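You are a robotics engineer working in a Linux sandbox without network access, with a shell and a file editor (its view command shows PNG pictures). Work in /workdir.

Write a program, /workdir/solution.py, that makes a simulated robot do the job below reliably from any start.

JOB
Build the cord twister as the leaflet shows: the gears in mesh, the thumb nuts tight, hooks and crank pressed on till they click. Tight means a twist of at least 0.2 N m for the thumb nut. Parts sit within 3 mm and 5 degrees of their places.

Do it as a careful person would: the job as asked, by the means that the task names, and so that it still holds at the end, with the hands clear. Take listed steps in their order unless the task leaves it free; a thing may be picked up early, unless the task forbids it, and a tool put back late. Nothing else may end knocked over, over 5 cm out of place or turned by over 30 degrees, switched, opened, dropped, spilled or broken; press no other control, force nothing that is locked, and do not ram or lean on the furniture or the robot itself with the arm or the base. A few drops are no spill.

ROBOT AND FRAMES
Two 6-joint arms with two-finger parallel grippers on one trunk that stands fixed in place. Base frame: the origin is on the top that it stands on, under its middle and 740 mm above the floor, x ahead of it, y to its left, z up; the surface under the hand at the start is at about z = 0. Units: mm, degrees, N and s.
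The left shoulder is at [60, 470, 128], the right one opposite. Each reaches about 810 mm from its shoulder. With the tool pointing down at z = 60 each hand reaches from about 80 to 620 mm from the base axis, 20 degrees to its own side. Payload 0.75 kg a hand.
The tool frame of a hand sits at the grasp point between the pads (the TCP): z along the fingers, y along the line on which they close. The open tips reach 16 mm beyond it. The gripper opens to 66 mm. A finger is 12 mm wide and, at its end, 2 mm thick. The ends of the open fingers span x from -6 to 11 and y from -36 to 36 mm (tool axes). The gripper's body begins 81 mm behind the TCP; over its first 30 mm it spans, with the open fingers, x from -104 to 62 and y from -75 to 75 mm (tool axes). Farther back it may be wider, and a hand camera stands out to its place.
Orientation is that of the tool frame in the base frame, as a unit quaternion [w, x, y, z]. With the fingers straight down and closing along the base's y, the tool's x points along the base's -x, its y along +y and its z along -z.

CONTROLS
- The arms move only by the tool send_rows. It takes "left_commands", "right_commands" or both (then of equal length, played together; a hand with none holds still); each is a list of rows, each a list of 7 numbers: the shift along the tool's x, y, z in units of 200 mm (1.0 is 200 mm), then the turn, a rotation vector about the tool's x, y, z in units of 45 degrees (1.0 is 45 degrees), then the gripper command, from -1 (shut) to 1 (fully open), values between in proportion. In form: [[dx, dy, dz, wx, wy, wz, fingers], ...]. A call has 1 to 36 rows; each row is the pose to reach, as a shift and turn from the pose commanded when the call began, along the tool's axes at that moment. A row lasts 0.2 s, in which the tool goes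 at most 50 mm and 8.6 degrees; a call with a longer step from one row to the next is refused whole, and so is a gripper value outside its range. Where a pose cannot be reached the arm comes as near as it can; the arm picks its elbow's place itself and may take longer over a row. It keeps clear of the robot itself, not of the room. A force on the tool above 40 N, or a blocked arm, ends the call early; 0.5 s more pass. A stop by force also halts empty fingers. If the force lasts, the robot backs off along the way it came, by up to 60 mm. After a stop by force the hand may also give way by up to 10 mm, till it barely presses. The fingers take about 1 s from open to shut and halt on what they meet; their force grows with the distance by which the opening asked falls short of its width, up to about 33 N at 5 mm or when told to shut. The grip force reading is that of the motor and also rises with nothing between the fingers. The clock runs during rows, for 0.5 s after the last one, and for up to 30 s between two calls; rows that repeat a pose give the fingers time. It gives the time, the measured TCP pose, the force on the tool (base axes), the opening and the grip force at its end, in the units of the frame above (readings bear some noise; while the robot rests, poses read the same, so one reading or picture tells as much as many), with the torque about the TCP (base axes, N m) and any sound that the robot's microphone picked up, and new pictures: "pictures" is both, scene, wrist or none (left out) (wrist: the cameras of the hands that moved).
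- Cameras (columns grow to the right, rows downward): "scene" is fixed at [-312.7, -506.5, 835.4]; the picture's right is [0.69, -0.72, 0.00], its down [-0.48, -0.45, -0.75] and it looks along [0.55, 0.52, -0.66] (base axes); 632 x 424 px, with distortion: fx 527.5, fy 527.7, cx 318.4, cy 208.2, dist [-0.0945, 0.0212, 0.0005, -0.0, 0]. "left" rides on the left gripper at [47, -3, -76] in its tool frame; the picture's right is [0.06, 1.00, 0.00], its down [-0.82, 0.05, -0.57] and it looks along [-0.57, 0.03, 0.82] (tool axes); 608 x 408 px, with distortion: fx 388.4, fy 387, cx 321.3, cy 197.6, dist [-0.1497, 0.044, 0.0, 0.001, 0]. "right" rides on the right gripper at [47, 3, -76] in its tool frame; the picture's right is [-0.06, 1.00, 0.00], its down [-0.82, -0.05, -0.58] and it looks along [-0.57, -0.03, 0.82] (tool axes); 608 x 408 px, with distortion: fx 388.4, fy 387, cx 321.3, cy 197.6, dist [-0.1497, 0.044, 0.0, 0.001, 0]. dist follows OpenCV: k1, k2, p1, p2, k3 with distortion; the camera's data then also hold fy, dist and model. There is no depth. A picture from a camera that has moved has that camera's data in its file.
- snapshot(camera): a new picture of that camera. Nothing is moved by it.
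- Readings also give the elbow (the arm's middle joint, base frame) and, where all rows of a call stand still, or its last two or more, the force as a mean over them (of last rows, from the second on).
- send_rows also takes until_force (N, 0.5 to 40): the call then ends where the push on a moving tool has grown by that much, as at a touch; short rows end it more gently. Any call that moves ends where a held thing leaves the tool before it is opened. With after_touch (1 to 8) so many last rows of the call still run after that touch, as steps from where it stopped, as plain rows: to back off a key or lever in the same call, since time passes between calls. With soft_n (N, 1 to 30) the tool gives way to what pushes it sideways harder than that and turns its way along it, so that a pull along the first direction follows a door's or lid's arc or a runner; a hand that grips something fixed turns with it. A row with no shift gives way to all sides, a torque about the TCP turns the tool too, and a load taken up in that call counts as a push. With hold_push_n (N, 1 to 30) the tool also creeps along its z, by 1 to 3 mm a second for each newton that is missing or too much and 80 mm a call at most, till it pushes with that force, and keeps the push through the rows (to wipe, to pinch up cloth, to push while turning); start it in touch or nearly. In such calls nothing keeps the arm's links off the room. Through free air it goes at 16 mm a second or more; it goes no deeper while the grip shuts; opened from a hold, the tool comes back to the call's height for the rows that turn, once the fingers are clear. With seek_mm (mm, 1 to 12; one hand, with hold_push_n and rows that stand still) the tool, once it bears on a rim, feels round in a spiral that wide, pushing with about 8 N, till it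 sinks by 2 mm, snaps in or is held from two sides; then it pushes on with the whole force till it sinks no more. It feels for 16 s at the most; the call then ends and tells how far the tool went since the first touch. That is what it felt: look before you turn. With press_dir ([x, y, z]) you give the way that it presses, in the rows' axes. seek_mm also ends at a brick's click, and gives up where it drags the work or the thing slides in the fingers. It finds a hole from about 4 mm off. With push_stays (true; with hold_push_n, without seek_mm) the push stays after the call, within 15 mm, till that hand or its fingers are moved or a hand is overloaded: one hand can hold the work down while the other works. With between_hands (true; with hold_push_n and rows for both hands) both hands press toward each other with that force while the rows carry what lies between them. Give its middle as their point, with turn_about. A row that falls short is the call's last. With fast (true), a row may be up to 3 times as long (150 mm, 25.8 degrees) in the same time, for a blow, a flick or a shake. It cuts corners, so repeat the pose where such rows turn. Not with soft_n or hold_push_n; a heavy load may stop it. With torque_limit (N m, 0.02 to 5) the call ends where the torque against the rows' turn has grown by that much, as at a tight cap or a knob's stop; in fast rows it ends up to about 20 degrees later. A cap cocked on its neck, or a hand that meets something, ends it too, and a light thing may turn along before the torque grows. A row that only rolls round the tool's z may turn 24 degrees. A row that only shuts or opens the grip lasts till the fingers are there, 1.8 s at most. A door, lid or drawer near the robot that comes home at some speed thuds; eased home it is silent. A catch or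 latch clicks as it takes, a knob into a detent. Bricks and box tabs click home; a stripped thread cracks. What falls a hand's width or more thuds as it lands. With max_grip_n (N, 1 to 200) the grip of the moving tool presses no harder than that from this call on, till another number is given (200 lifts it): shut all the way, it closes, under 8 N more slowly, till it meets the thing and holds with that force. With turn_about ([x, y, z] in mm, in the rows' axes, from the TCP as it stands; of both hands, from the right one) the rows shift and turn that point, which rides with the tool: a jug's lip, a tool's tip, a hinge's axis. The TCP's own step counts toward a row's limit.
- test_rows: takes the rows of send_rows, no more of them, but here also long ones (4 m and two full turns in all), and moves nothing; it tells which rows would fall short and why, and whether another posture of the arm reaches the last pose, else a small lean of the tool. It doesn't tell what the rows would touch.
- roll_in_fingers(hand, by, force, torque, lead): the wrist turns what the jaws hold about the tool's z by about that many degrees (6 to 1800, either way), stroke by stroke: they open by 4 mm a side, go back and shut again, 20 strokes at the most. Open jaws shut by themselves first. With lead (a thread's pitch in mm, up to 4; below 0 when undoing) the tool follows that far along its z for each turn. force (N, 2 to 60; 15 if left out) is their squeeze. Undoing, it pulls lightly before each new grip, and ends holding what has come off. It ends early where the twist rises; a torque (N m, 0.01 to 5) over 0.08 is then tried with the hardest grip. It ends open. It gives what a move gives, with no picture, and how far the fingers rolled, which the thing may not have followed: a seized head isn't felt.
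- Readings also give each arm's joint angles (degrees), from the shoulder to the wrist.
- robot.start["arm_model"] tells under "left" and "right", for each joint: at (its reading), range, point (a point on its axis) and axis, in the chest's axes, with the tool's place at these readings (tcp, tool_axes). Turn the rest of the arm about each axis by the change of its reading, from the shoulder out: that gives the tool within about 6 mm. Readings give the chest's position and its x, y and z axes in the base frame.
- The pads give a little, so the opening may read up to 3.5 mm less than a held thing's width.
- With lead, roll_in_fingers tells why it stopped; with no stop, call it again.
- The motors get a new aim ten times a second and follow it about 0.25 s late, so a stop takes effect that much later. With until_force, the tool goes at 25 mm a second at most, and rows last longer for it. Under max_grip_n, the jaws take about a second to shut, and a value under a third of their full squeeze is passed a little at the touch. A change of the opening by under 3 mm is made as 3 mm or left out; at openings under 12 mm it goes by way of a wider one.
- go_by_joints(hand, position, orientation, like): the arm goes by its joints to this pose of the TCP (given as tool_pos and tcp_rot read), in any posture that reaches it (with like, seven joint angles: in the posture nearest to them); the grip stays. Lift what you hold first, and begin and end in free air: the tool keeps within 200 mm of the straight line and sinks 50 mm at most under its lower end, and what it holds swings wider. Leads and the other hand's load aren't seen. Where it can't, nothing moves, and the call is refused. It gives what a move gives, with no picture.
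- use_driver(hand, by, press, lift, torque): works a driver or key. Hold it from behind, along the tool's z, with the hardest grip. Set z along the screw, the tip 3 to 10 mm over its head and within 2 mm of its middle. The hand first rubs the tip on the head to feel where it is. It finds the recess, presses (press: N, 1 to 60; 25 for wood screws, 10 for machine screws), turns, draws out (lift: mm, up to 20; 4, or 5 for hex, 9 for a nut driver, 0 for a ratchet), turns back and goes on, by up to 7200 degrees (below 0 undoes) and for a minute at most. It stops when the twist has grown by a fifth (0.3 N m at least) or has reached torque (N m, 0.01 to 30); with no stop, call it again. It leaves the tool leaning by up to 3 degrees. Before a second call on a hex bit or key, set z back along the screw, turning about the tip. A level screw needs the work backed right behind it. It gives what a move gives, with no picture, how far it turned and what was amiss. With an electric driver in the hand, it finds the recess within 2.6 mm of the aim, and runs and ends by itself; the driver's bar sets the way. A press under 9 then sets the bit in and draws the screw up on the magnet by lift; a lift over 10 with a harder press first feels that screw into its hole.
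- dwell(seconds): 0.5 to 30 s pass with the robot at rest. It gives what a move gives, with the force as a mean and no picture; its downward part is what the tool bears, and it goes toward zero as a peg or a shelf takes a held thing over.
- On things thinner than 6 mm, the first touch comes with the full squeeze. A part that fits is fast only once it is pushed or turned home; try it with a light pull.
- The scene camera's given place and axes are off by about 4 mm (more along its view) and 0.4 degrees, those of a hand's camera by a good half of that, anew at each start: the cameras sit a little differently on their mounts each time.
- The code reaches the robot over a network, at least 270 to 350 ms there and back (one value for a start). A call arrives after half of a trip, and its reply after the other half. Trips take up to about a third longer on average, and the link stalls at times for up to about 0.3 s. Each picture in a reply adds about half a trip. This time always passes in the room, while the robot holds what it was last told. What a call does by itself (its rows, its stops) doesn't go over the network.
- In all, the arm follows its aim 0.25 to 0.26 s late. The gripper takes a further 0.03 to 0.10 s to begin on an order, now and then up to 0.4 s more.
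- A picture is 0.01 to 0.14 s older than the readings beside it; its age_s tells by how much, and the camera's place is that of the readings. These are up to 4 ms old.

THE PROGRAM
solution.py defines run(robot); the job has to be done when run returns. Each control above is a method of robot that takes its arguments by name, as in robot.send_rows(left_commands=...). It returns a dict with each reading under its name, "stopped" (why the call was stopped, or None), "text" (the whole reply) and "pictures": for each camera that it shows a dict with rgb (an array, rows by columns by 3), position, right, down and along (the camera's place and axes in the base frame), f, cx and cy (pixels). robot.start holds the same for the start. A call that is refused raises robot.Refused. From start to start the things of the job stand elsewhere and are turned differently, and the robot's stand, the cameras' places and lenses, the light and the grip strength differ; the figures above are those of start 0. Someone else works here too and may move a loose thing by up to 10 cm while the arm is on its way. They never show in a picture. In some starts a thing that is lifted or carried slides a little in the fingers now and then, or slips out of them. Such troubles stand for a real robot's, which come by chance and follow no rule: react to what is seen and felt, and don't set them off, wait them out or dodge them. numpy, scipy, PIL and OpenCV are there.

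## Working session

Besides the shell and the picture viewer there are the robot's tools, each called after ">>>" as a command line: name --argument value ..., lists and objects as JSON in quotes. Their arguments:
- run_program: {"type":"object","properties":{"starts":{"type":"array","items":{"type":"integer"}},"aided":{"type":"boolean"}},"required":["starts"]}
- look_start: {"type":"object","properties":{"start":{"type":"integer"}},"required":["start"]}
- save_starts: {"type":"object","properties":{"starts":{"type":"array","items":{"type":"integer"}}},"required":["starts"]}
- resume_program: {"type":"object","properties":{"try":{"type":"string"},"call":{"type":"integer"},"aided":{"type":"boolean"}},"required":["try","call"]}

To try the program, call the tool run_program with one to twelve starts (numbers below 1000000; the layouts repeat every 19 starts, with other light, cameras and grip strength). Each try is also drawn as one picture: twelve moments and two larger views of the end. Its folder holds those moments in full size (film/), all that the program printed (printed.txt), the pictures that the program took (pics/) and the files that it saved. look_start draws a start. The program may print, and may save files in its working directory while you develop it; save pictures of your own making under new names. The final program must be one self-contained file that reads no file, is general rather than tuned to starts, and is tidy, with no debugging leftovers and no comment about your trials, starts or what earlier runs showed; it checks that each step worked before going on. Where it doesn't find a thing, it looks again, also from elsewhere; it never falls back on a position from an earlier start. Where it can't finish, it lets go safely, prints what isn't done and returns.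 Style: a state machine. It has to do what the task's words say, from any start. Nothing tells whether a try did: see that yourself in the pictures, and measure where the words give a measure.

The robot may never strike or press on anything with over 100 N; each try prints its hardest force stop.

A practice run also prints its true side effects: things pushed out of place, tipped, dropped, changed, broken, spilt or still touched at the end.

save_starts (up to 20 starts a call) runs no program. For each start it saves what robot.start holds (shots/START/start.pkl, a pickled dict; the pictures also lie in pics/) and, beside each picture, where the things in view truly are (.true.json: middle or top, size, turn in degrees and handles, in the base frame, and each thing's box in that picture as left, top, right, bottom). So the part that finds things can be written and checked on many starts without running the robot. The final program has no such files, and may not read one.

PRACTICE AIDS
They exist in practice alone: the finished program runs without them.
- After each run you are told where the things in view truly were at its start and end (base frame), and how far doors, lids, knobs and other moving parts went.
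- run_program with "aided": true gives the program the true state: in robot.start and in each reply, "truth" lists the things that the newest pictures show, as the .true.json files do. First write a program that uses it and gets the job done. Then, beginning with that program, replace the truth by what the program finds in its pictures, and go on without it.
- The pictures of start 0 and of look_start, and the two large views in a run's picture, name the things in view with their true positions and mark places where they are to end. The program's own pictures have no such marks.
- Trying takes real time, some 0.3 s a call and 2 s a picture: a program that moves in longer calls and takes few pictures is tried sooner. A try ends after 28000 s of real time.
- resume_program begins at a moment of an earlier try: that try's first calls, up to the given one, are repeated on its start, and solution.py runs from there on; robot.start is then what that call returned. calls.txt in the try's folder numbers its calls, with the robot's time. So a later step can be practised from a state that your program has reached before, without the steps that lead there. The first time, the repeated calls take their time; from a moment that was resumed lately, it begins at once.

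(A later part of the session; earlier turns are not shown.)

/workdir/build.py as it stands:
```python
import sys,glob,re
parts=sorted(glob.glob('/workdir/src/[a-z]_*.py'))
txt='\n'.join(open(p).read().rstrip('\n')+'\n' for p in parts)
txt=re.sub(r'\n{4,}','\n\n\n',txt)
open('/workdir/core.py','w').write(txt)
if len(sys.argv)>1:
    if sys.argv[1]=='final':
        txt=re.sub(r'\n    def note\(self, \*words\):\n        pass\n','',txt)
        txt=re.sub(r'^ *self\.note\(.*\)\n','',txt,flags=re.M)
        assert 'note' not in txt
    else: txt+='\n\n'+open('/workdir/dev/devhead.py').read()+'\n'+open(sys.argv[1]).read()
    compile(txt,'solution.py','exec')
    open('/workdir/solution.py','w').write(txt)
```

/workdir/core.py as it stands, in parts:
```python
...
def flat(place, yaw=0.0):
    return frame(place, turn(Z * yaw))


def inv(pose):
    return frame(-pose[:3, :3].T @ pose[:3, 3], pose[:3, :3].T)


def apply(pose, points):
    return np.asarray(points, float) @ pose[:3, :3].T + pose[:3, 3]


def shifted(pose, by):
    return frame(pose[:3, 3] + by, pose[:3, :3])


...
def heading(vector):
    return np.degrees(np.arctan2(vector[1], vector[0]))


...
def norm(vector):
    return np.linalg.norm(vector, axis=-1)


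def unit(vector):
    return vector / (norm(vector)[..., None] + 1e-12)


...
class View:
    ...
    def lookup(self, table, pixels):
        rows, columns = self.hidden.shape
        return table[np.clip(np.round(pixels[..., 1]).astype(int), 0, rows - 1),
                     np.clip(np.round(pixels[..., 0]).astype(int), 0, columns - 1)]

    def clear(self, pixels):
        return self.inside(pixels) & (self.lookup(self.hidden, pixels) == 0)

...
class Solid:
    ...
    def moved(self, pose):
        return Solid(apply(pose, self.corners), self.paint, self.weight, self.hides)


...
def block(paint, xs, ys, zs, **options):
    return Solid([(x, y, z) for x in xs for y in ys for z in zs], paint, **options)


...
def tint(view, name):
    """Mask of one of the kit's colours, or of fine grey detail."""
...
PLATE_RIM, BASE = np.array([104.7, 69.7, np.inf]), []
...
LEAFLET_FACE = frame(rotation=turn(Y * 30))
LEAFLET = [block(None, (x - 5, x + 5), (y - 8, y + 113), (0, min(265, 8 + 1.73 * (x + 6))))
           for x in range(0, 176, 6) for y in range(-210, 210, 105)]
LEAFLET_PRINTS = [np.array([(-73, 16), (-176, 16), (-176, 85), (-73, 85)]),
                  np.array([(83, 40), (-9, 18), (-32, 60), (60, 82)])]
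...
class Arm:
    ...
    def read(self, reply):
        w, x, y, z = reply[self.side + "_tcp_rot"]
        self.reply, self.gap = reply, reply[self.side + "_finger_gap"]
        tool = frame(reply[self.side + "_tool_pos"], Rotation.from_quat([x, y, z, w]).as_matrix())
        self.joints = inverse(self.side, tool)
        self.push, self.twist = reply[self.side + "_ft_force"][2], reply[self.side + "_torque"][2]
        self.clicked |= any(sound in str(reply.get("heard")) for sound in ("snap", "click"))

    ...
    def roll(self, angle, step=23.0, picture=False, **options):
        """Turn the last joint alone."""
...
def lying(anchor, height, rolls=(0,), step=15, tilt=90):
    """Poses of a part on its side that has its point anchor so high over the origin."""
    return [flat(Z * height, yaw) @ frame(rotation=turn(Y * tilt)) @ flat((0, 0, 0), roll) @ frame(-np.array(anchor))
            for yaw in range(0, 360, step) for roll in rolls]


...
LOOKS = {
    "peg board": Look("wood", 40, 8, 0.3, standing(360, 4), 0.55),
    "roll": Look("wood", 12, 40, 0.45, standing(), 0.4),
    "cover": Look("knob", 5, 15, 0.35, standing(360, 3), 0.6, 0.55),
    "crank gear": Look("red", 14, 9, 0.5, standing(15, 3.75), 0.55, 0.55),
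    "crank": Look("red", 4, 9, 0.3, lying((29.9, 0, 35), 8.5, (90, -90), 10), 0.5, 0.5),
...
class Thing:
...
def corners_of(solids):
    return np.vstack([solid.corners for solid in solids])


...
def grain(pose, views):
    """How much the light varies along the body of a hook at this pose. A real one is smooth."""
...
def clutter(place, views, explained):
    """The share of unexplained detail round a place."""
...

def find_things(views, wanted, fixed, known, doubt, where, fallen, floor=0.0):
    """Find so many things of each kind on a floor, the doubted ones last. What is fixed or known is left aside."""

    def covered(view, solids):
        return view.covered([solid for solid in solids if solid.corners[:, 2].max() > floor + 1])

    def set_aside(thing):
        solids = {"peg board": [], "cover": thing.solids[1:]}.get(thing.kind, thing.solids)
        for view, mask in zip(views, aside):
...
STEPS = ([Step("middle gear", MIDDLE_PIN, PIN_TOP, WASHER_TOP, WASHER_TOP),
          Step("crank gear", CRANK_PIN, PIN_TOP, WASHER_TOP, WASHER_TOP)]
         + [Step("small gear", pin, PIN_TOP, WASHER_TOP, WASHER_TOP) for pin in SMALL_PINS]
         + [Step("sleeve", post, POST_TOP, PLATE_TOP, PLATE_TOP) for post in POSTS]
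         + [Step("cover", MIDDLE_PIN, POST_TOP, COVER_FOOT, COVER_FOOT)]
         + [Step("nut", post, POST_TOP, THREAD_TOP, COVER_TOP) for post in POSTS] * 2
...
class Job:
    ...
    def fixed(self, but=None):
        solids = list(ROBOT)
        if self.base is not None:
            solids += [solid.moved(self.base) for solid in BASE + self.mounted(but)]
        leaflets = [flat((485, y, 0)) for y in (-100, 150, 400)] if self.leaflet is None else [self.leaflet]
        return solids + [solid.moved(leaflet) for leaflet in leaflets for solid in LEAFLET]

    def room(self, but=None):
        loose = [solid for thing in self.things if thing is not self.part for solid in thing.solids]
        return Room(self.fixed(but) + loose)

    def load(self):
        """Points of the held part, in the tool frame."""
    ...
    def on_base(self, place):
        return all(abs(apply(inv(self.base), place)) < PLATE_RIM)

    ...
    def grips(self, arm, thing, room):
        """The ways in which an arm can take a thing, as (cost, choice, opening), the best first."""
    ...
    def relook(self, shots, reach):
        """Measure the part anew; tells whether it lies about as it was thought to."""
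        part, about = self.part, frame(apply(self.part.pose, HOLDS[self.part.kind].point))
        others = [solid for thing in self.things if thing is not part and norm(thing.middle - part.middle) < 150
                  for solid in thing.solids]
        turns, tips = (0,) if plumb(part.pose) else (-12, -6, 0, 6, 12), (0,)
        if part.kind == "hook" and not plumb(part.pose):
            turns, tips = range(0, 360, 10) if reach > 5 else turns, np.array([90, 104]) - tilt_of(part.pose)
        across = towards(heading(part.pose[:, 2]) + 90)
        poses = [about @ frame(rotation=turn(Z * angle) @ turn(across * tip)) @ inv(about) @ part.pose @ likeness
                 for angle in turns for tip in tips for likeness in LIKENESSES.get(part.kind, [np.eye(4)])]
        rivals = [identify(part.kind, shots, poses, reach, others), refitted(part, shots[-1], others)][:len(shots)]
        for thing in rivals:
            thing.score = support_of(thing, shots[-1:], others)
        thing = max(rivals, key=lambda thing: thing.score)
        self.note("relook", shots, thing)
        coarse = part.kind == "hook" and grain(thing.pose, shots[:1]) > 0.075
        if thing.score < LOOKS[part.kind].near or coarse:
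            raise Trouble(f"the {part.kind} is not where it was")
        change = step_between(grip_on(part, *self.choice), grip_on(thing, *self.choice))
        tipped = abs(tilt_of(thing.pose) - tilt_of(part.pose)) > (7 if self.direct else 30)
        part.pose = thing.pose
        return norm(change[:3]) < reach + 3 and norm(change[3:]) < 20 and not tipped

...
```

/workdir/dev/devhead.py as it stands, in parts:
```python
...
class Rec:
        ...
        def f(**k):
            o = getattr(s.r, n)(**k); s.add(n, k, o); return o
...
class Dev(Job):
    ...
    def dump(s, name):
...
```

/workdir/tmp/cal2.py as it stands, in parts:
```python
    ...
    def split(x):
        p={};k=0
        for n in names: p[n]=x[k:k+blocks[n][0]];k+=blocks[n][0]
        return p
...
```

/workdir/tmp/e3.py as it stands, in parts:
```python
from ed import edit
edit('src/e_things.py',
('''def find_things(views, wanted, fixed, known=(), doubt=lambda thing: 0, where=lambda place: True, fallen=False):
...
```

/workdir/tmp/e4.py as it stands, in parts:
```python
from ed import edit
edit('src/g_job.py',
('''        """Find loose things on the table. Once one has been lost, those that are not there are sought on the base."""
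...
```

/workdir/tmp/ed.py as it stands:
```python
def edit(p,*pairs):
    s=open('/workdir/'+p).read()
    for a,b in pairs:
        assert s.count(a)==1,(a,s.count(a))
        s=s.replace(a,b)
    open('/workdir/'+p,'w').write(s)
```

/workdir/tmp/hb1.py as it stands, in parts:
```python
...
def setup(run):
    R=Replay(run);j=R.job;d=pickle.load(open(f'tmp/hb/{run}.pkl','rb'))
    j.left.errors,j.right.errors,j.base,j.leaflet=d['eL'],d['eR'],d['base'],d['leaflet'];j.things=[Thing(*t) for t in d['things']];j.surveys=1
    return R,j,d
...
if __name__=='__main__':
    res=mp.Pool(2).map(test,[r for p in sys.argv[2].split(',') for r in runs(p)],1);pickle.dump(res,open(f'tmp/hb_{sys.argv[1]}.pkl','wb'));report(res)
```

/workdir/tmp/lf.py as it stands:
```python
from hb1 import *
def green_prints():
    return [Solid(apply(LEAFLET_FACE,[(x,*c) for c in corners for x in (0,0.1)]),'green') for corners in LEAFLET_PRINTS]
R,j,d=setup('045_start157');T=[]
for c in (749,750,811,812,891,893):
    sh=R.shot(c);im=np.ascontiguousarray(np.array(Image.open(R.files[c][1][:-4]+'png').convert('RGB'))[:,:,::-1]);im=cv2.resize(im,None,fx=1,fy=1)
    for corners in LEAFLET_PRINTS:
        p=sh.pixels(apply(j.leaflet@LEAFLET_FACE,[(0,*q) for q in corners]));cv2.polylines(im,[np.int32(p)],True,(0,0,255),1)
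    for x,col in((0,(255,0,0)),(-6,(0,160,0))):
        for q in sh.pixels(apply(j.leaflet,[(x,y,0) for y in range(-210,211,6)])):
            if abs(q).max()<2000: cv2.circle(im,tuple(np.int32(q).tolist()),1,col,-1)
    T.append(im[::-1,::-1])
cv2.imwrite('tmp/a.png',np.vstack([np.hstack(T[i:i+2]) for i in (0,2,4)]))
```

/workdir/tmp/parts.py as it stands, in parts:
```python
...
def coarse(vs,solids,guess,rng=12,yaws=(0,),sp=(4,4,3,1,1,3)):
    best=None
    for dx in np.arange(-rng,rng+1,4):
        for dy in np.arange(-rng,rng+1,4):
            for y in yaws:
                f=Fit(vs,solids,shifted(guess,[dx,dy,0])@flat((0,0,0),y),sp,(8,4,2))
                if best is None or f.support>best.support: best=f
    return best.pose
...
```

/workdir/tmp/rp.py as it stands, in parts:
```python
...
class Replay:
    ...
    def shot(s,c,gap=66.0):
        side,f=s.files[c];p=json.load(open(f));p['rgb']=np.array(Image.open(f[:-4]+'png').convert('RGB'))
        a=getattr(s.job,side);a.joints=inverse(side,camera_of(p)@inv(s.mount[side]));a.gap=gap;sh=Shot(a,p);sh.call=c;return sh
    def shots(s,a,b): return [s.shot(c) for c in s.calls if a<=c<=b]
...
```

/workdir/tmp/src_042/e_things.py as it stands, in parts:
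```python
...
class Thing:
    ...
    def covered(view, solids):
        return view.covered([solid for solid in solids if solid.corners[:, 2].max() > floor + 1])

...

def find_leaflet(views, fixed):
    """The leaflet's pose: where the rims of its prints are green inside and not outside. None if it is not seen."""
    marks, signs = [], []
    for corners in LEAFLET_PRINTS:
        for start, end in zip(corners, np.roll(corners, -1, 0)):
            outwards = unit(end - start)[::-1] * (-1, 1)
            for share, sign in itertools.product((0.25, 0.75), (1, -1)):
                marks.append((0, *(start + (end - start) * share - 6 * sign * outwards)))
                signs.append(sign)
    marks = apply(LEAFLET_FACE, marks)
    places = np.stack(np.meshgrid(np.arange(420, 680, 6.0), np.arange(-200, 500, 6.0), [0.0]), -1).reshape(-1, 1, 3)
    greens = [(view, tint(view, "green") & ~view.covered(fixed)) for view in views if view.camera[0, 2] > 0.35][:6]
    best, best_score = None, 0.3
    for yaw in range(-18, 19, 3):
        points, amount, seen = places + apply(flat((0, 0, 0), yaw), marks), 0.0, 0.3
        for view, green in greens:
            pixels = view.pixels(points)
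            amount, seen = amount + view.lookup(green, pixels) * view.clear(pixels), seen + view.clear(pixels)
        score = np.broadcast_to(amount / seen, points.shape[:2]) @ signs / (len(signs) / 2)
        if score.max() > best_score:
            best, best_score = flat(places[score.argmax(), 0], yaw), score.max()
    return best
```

View /workdir/tmp/a.png

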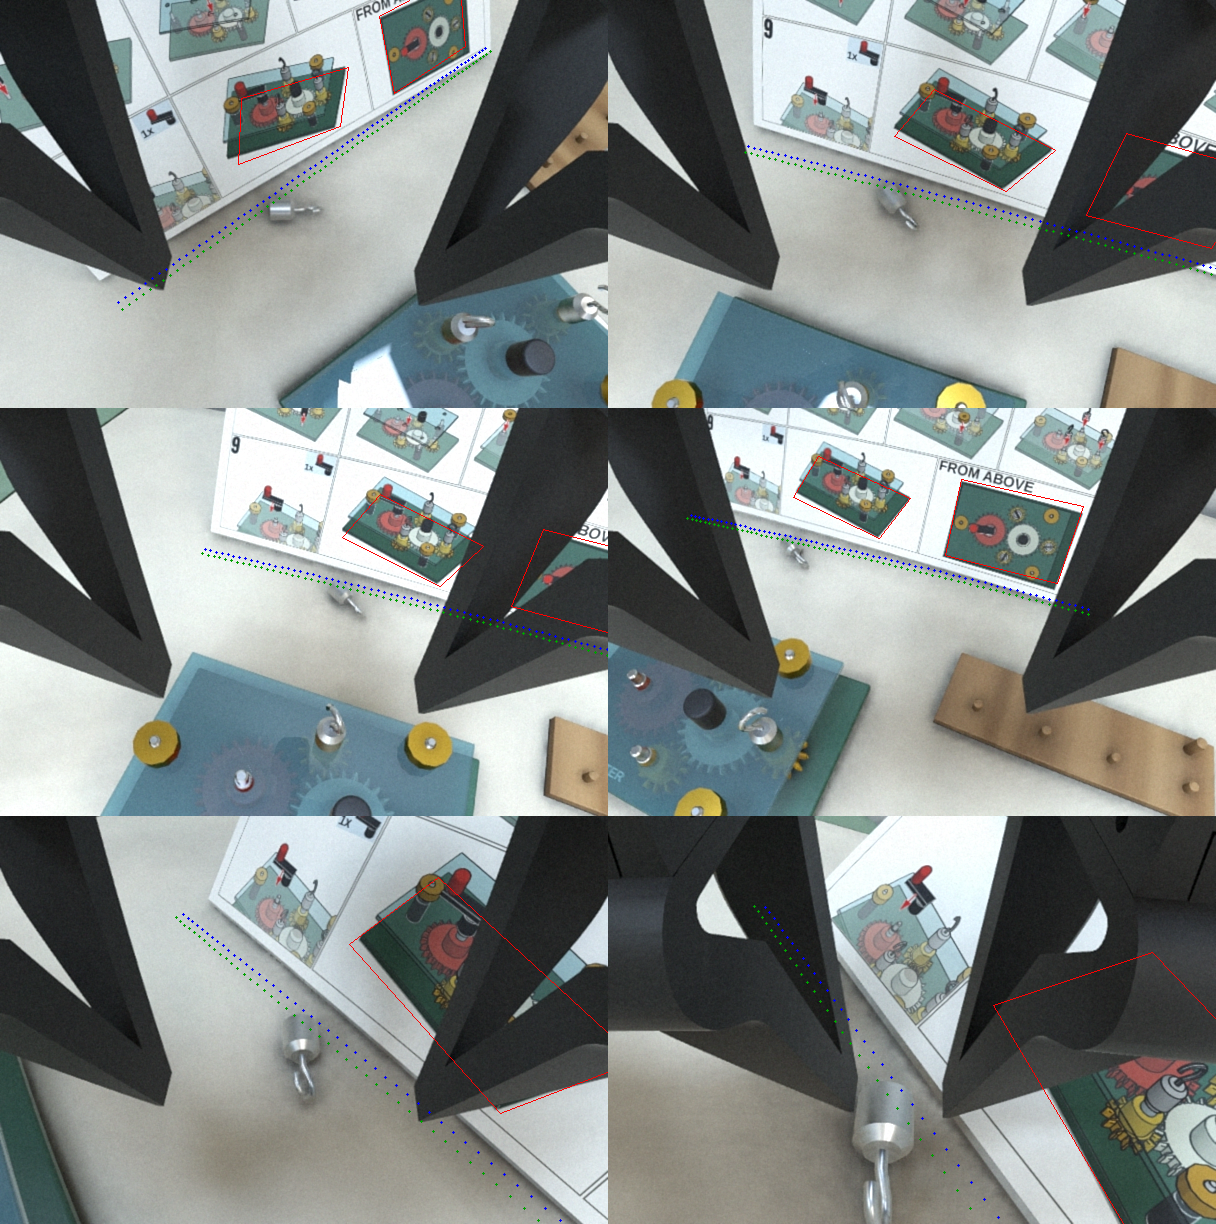

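```bash
cd /workdir; export PYTHONPATH=$PYTHONPATH:.:tmp; python3 - <<'EOF'
s=open('src/e_things.py').read()
i=s.index('def find_leaflet')
s=s[:i]+'''def find_leaflet(views, fixed):
    """The leaflet's pose: where the rims of its prints are green inside and not outside. None if it is not seen."""
    rims = [(start + (end - start) * share, unit(end - start)[::-1] * (-1, 1)) for corners in LEAFLET_PRINTS
            for start, end in zip(corners, np.roll(corners, -1, 0)) for share in (0.2, 0.4, 0.6, 0.8)]
    greens = [(view, tint(view, "green") & ~view.covered(fixed)) for view in views if view.camera[0, 2] > 0.35][:6]

    def best_near(guess, rims, step, counts):
        marks = apply(LEAFLET_FACE, [(0, *(point + side * step * outwards)) for side in (-1, 1) for point, outwards in rims])
        xs, ys, yaws = (np.arange(-count, count + 1) * step for count in counts)
        places, results = guess[:3, 3] + np.stack(np.meshgrid(xs, ys, [0.0]), -1).reshape(-1, 1, 3), []
        for yaw in heading(guess[:, 0]) + yaws / 2:
            points, amount, seen = places + apply(flat((0, 0, 0), yaw), marks), 0.0, 0.3
            for view, green in greens:
                pixels = view.pixels(points)
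                amount, seen = amount + view.lookup(green, pixels) * view.clear(pixels), seen + view.clear(pixels)
            score = np.broadcast_to(amount / seen, points.shape[:2]) @ np.repeat((1, -1), len(rims)) / len(rims)
            results.append((score.max(), flat(places[score.argmax(), 0], yaw)))
        return max(results, key=lambda result: result[0])

    score, pose = best_near(flat((546, 148, 0)), rims[::4] + rims[3::4], 6, (21, 58, 6))
    return best_near(pose, rims, 2, (5, 5, 5))[1] if score > 0.3 else None
'''
open('src/e_things.py','w').write(s)
EOF
python3 build.py; cat > tmp/lf2.py <<'EOF'
from hb1 import *
def test(run):
    R,j,d=setup(run);S=[R.shot(c) for c in d['calls']];t0=time.time();L=find_leaflet(S,[x.moved(j.base) for x in BASE])
    return run,d['leaflet'],L,time.time()-t0
if __name__=='__main__':
    res=mp.Pool(2,maxtasksperchild=1).map(test,[f.split('/')[-1][:-4] for f in sorted(glob.glob('tmp/hb/*.pkl'))],1);pickle.dump(res,open('tmp/lf2.pkl','wb'))
    G=collections.defaultdict(list)
    for run,o,n,dt in res: G[int(run[9:])%19].append((o,n))
    E=[]
    for k in sorted(G):
        P=np.array([[[*p[:2,3],heading(p[:,0])] for p in pr] for pr in G[k]]);E+=list(P-P.mean(0))
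        print(k,'old',P[:,0].round().astype(int).tolist(),'new',P[:,1].round().astype(int).tolist())
    print(np.std(E,0).round(2),np.mean([r[3] for r in res]))
EOF
time python3 tmp/lf2.py
```

```text
0 old [[498, 148, -3], [504, 142, -6], [504, 142, -6]] new [[502, 148, -5], [502, 146, -5], [502, 148, -7]]
1 old [[498, 154, -3], [504, 148, 0], [504, 154, -3]] new [[502, 154, -2], [504, 152, -1], [504, 154, -1]]
2 old [[492, 148, 0], [498, 142, 0]] new [[498, 148, -1], [500, 146, -1]]
3 old [[510, 238, -3], [510, 238, 0], [510, 238, -3]] new [[516, 240, -2], [518, 242, -2], [514, 242, -3]]
4 old [[516, 148, 0], [516, 148, 0], [510, 148, 0], [510, 148, 0]] new [[516, 150, -2], [514, 150, -2], [514, 150, -1], [518, 150, -1]]
5 old [[504, 118, 3], [498, 118, 6], [498, 118, 6]] new [[502, 120, 4], [504, 120, 3], [502, 120, 3]]
6 old [[504, 178, 3], [510, 184, 3], [504, 178, 3]] new [[512, 180, 2], [510, 180, 3], [512, 180, 2]]
7 old [[510, 16, 0], [504, 22, 0], [504, 22, 3]] new [[506, 24, 0], [504, 26, 0], [504, 24, 0]]
8 old [[516, 70, -3], [516, 70, 0]] new [[512, 78, -4], [514, 78, -4]]
9 old [[492, 28, 0], [492, 28, 0]] new [[492, 32, -2], [494, 30, -2]]
10 old [[528, 76, 0], [522, 76, 3]] new [[524, 82, 0], [522, 84, -1]]
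11 old [[504, 142, 0], [504, 142, 0]] new [[504, 148, -1], [504, 148, -1]]
12 old [[504, 172, 3], [498, 172, 3]] new [[500, 176, 2], [500, 176, 3]]
13 old [[498, 202, 3], [498, 202, 3]] new [[502, 206, 2], [502, 206, 2]]
14 old [[510, 208, -3], [510, 208, -3]] new [[510, 212, -3], [512, 210, -3]]
15 old [[516, 154, -3], [516, 148, -3]] new [[518, 150, -3], [516, 150, -2]]
16 old [[510, 82, 3], [510, 82, 3], [510, 88, 3]] new [[506, 90, 2], [506, 88, 3], [506, 90, 2]]
17 old [[480, 124, 0], [480, 124, 0], [480, 124, 3]] new [[478, 128, 2], [478, 130, 0], [480, 128, 1]]
18 old [[504, 154, 3], [510, 148, 0], [510, 148, 0]] new [[510, 152, 0], [510, 152, 0], [512, 150, 1]]
[[2.19 1.92 1.02]
 [0.98 0.74 0.48]] 1.8825700283050537
real	1m11.893s
user	2m3.682s
sys	0m7.825s
```

```bash
cd /workdir; export PYTHONPATH=$PYTHONPATH:.:tmp; sed -i 's/^R,j,d=setup(.045_start157.);T=\[\]/R,j,d=setup("045_start157");T=[];j.leaflet=find_leaflet([R.shot(c) for c in d["calls"]],[x.moved(j.base) for x in BASE])/' tmp/lf.py; python3 tmp/lf.py; cat > tmp/lf3.py <<'EOF'
from hb1 import *
def test(a):
    variant,y=a
    R,j,d=setup('045_start157');j.leaflet=flat((502,120,0),3)
    if variant==1: core.LEAFLET[:]=[block(None,(x-3,x+3),(yy-8,yy+113),(0,min(265,8+1.73*(x+1)))) for x in range(0,178,4) for yy in range(-210,210,105)]
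    j.done=17;j.built={s:Thing(s.kind,flat((*s.place,s.seat))) for s in STEPS[:12]+STEPS[15:17]};j.things=[];room=j.room();out=[]
    for gap in (4,10,16,24):
        row=''
        for h in range(0,360,20):
            t=Thing('hook',flat((0,y,0),h)@lying(Z*20,8)[0]);t.pose=j.leaflet@shifted(t.pose,-X*(gap+corners_of(t.solids)[:,0].max()))
            w=[j.grips(arm,t,room) for arm in (j.left,j.right)]
            row+='L' if w[0] else 'r' if w[1] else '.'
        out.append(row)
    return a,out
if __name__=='__main__':
    for a,o in mp.Pool(2,maxtasksperchild=1).map(test,[(v,y) for v in (0,1) for y in (-130,0,130)],1): print(a,*o)
EOF
time python3 tmp/lf3.py
```

```text
(0, -130) LLLL...LL.LL...LLL LLLLrLLLLLLLLLLLLL LLLLLLLLLLLLLLLLLL LLLLLLLLLLLLLLLLLL
(0, 0) LLLL.....L.....LLL LLLLLLLLLLLLLL.LLL LLLLLLLLLLLLLLLLLL LLLLLLLLLLLLLLLLLL
(0, 130) LLLL.....LL....LLL LLLLLLLLLLLLLLLLLL LLLLLLLLLLLLLLLLLL LLLLLLLLLLLLLLLLLL
(1, -130) LLLLrLLLLLLLLLLLLL LLLLLLLLLLLLLLLLLL LLLLLLLLLLLLLLLLLL LLLLLLLLLLLLLLLLLL
(1, 0) LLLLLLLLLLLLLLLLLL LLLLLLLLLLLLLLLLLL LLLLLLLLLLLLLLLLLL LLLLLLLLLLLLLLLLLL
(1, 130) LLLLLLLLLLLLLLLLLL LLLLLLLLLLLLLLLLLL LLLLLLLLLLLLLLLLLL LLLLLLLLLLLLLLLLLL
real	0m16.237s
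user	0m27.433s
sys	0m0.241s
```

View /workdir/tmp/a.png

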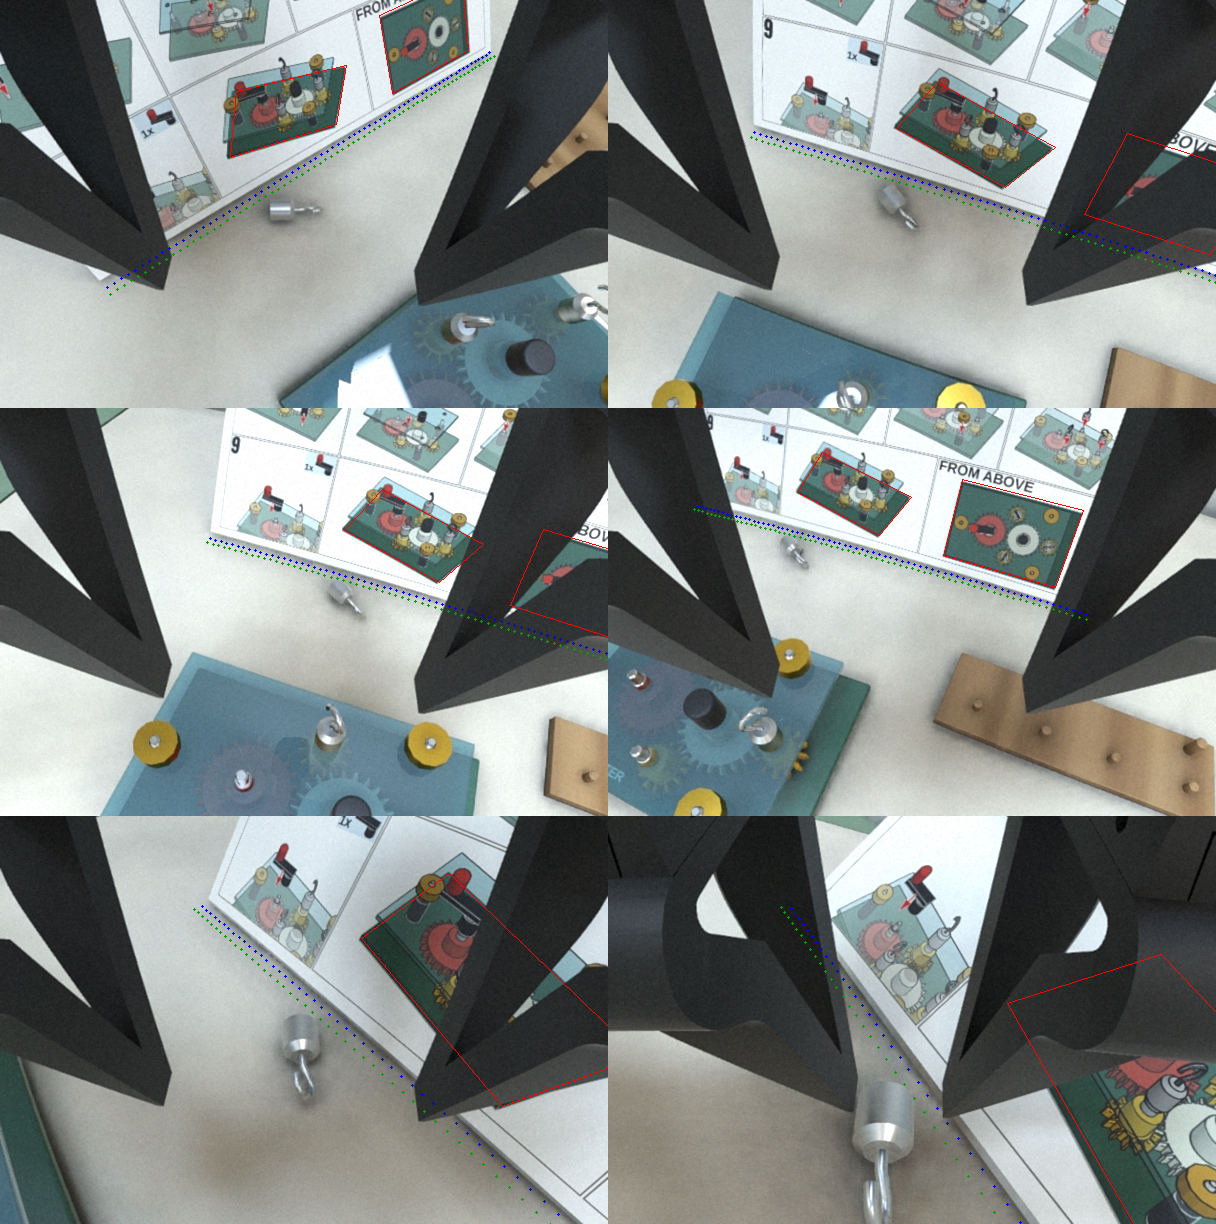

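```bash
cd /workdir; export PYTHONPATH=$PYTHONPATH:.:tmp; cat > tmp/e99.py <<'EOF'
from ed import edit
edit('src/e_things.py',
('''def find_things(views''','''def coarse(hook, views, explained):
    """Whether a supposed hook and what lies round it are too grainy for a real one."""
    return grain(hook.pose, views) * (1 + 10 * clutter(hook.middle, views, explained)) > 0.075


def find_things(views'''),
('''    def best_near(guess, rims, step, counts):
        marks = apply(LEAFLET_FACE, [(0, *(point + side * step * outwards)) for side in (-1, 1) for point, outwards in rims])
''','''    def best_near(guess, rims, step, counts):
        marks = apply(LEAFLET_FACE, [(0, *(point + side * step * out)) for side in (-1, 1) for point, out in rims])
'''))
edit('src/g_job.py',
('''        coarse = part.kind == "hook" and grain(thing.pose, shots[:1]) > 0.075
        if thing.score < LOOKS[part.kind].near or coarse:
''','''        if thing.score < LOOKS[part.kind].near or part.kind == "hook" and coarse(thing, shots[:1], self.fixed() + others):
'''))
EOF
python3 tmp/e99.py; python3 build.py; awk 'length>120' core.py; python3 - <<'EOF'
import pickle,numpy as np
A,B=pickle.load(open('tmp/hb7.pkl','rb'))
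f=lambda r:r[5]*(1+10*r[7])
print(np.sort([f(r) for r in A if r[2]<15])[-6:].round(3),np.sort([f(r) for r in A+B if r[2]>100])[:6].round(3))
for run,o,n,dt in pickle.load(open('tmp/lf2.pkl','rb')):
    d=pickle.load(open(f'tmp/hb/{run}.pkl','rb'));d['leaflet']=n;pickle.dump(d,open(f'tmp/hb/{run}.pkl','wb'))
EOF
```

```text
        if thing.score < LOOKS[part.kind].near or part.kind == "hook" and coarse(thing, shots[:1], self.fixed() + others):
[0.024 0.032 0.042 0.044 0.067 0.114] [0.076 0.078 0.087 0.155 0.187 0.214]
```

```bash
cd /workdir; export PYTHONPATH=$PYTHONPATH:.:tmp; cat > tmp/e99.py <<'EOF'
from ed import edit
edit('src/g_job.py',
('''        if thing.score < LOOKS[part.kind].near or part.kind == "hook" and coarse(thing, shots[:1], self.fixed() + others):
''','''        mistakable = part.kind == "hook" and not self.on_base(thing.middle)
        if thing.score < LOOKS[part.kind].near or mistakable and coarse(thing, shots[:1], self.fixed() + others):
'''))
EOF
python3 tmp/e99.py; python3 build.py; awk 'length>120' core.py; sed -i 's/mp.Pool(2)/mp.Pool(2,maxtasksperchild=1)/' tmp/hb1.py; time timeout 570 python3 tmp/hb1.py new '038*,039*,040*,041*,045_start157'
```

```text
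real	9m30.020s
user	17m46.467s
sys	0m8.416s
```

```bash
cd /workdir; export PYTHONPATH=$PYTHONPATH:.:tmp; pkill -f hb1.py; python3 tmp/hb1.py new '038*,039*,040*,041*,045_start157'; python3 tmp/r3.py 1 | head -2
```

```text
Still running in the background as job /tmp/bash_jobs.1000/7349f347566d (pid 22370).
```

```bash
cat /tmp/bash_jobs.1000/7349f347566d/stdout /tmp/bash_jobs.1000/7349f347566d/stderr; cd /workdir; export PYTHONPATH=$PYTHONPATH:.:tmp; python3 - <<'EOF'
from hb1 import *
fa=[];tr=[]
for run,T,C,dt in pickle.load(open('tmp/hb_new.pkl','rb')):
    d=pickle.load(open(f'tmp/hb/{run}.pkl','rb'));L=inv(d['leaflet'])
    for x in C:
        r=apply(L,x['mid']);under=r[0]>-12 and abs(r[1])<235
        if x['score']>0.36 and len(T)==3 and all(norm((x['mid']-c)[:2])>35 for c,_ in T) and not under: fa.append((run[9:],round(float(x['score']),2),*np.int32(r[:2]).tolist()))
        if under and any(norm((x['mid']-c)[:2])<15 for c,_ in T): tr.append((run[9:],round(float(x['score']),2),*np.int32(r[:2]).tolist()))
print(fa,tr)
EOF
```

```text
n 143 score pct [0.47 0.51 0.55 0.59 0.63] heading<25 139 >155 4 other 0 unchosen 0 time 25
low [('92', 0.47, 6), ('142', 0.47, -1), ('132', 0.47, -13), ('87', 0.49, 0), ('98', 0.51, -3), ('110', 0.51, 172), ('105', 0.51, -3), ('84', 0.52, 12)]
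false [(0.56, '140', [565, -184]), (0.43, '100', [508, -47]), (0.42, '137', [630, 349]), (0.42, '136', [653, 455]), (0.41, '80', [636, 364]), (0.4, '98', [524, -391]), (0.4, '97', [649, 355]), (0.39, '105', [561, 294])]
605: 0.77 z7 h-18 t90 | seek 0.63 z7 h-17 t92 | 611: 0.75 z6 h-18 t91 | 613: 0.56 z8 h-17 t89 | seek 0.67 z6 h-19 t93 | 619: 0.73 z5 h-19 t93 | seek 0.67 z6 h-17 t93
605: 0.78 z7 h-18 t90 | seek 0.64 z7 h-17 t92 | 611: 0.78 z6 h-18 t91 | 613: 0.57 z8 h-17 t89 | seek 0.66 z6 h-19 t94 | 619: 0.69 z5 h-20 t93 | seek 0.69 z7 h-17 t93
Traceback (most recent call last):
  File "/workdir/tmp/r3.py", line 21, in <module>
    print(' | '.join([relook([605],10),seek(607,609),relook([611],10),relook([611,613],3,30),seek(616,618),relook([619],10),seek(621,623)]),flush=True)
    ~~~~~^^^^^^^^^^^^^^^^^^^^^^^^^^^^^^^^^^^^^^^^^^^^^^^^^^^^^^^^^^^^^^^^^^^^^^^^^^^^^^^^^^^^^^^^^^^^^^^^^^^^^^^^^^^^^^^^^^^^^^^^^^^^^^^^^^^^^^^^^^^^^^
BrokenPipeError: [Errno 32] Broken pipe
Exception ignored on flushing sys.stdout:
BrokenPipeError: [Errno 32] Broken pipe
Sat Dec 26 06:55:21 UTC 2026
[('98', 0.4, 29, -632)] []
```

```bash
cd /workdir; python3 build.py final; awk 'length>120' solution.py; cp solution.py tmp/final_046.py; rm -rf tmp/src_046; cp -r src tmp/src_046; diff tmp/final_042.py solution.py
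```

```text
1001a1002,1006
> def coarse(hook, views, explained):
>     """Whether a supposed hook and what lies round it are too grainy for a real one."""
>     return grain(hook.pose, views) * (1 + 10 * clutter(hook.middle, views, explained)) > 0.075
> 
> 
1077,1085c1082,1083
<     marks, signs = [], []
<     for corners in LEAFLET_PRINTS:
<         for start, end in zip(corners, np.roll(corners, -1, 0)):
<             outwards = unit(end - start)[::-1] * (-1, 1)
<             for share, sign in itertools.product((0.25, 0.75), (1, -1)):
<                 marks.append((0, *(start + (end - start) * share - 6 * sign * outwards)))
<                 signs.append(sign)
<     marks = apply(LEAFLET_FACE, marks)
<     places = np.stack(np.meshgrid(np.arange(420, 680, 6.0), np.arange(-200, 500, 6.0), [0.0]), -1).reshape(-1, 1, 3)
---
>     rims = [(start + (end - start) * share, unit(end - start)[::-1] * (-1, 1)) for corners in LEAFLET_PRINTS
>             for start, end in zip(corners, np.roll(corners, -1, 0)) for share in (0.2, 0.4, 0.6, 0.8)]
1087,1096c1085,1100
<     best, best_score = None, 0.3
<     for yaw in range(-18, 19, 3):
<         points, amount, seen = places + apply(flat((0, 0, 0), yaw), marks), 0.0, 0.3
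<         for view, green in greens:
<             pixels = view.pixels(points)
<             amount, seen = amount + view.lookup(green, pixels) * view.clear(pixels), seen + view.clear(pixels)
<         score = np.broadcast_to(amount / seen, points.shape[:2]) @ signs / (len(signs) / 2)
<         if score.max() > best_score:
<             best, best_score = flat(places[score.argmax(), 0], yaw), score.max()
<     return best
---
> 
>     def best_near(guess, rims, step, counts):
>         marks = apply(LEAFLET_FACE, [(0, *(point + side * step * out)) for side in (-1, 1) for point, out in rims])
>         xs, ys, yaws = (np.arange(-count, count + 1) * step for count in counts)
>         places, results = guess[:3, 3] + np.stack(np.meshgrid(xs, ys, [0.0]), -1).reshape(-1, 1, 3), []
>         for yaw in heading(guess[:, 0]) + yaws / 2:
>             points, amount, seen = places + apply(flat((0, 0, 0), yaw), marks), 0.0, 0.3
>             for view, green in greens:
>                 pixels = view.pixels(points)
>                 amount, seen = amount + view.lookup(green, pixels) * view.clear(pixels), seen + view.clear(pixels)
>             score = np.broadcast_to(amount / seen, points.shape[:2]) @ np.repeat((1, -1), len(rims)) / len(rims)
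>             results.append((score.max(), flat(places[score.argmax(), 0], yaw)))
>         return max(results, key=lambda result: result[0])
> 
>     score, pose = best_near(flat((546, 148, 0)), rims[::4] + rims[3::4], 6, (21, 58, 6))
>     return best_near(pose, rims, 2, (5, 5, 5))[1] if score > 0.3 else None
1571,1572c1575,1576
<         coarse = part.kind == "hook" and grain(thing.pose, shots[:1]) > 0.075
<         if thing.score < LOOKS[part.kind].near or coarse:
---
>         mistakable = part.kind == "hook" and not self.on_base(thing.middle)
>         if thing.score < LOOKS[part.kind].near or mistakable and coarse(thing, shots[:1], self.fixed() + others):
```

```bash
cd /workdir; export PYTHONPATH=$PYTHONPATH:.:tmp; cat > tmp/e99.py <<'EOF'
from ed import edit
edit('src/e_things.py',
('''    def best_near(guess, rims, step, counts):
''','''    def best_near(guess, rims, step, counts):
        """The best score and pose within so many steps along x, along y and round z."""
'''),
('''    score, pose = best_near(flat((546, 148, 0)), rims''','''    # A wide search over the whole back of the table, then a fine one.
    score, pose = best_near(flat((550, 150, 0)), rims'''))
EOF
python3 tmp/e99.py; python3 build.py; sed 's/^    return best_near(pose, rims, 2/    print("%.2f"%score,end=" ",flush=True)\n&/' core.py > tmp/core_p.py; cp core.py tmp/core_keep.py; cp tmp/core_p.py core.py; python3 tmp/lf2.py | cut -c1-300 | sed -n '1p;$p;20,21p'; python3 build.py final; awk 'length>120' solution.py; cp solution.py tmp/final_046.py; rm -rf tmp/src_046; cp -r src tmp/src_046; grep -n "print(" solution.py
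```

```text
0.75 0.65 0.72 0.72 0.69 0.70 0.75 0.71 0.73 0.75 0.74 0.73 0.64 0.72 0.70 0.67 0.72 0.73 0.71 0.71 0.75 0.74 0.71 0.69 0.75 0.69 0.70 0.71 0.72 0.71 0.75 0.70 0.67 0.72 0.72 0.73 0.68 0.70 0.72 0.69 0.70 0.73 0.69 0.75 0.73 0.71 0.76 0.74 0.70 0 old [[502, 148, -5], [502, 146, -5], [502, 148, -7]] 
[[0.98 0.74 0.48]
 [0.95 0.77 0.63]] 1.6175452884362669
 [0.95 0.77 0.63]] 1.6175452884362669
1367:        print("Not done: " + ", ".join(left_over) if left_over else "The cord twister is built.")
1373:            print(f"Step {self.done + 1}, {state.__name__}: {trouble}")
```

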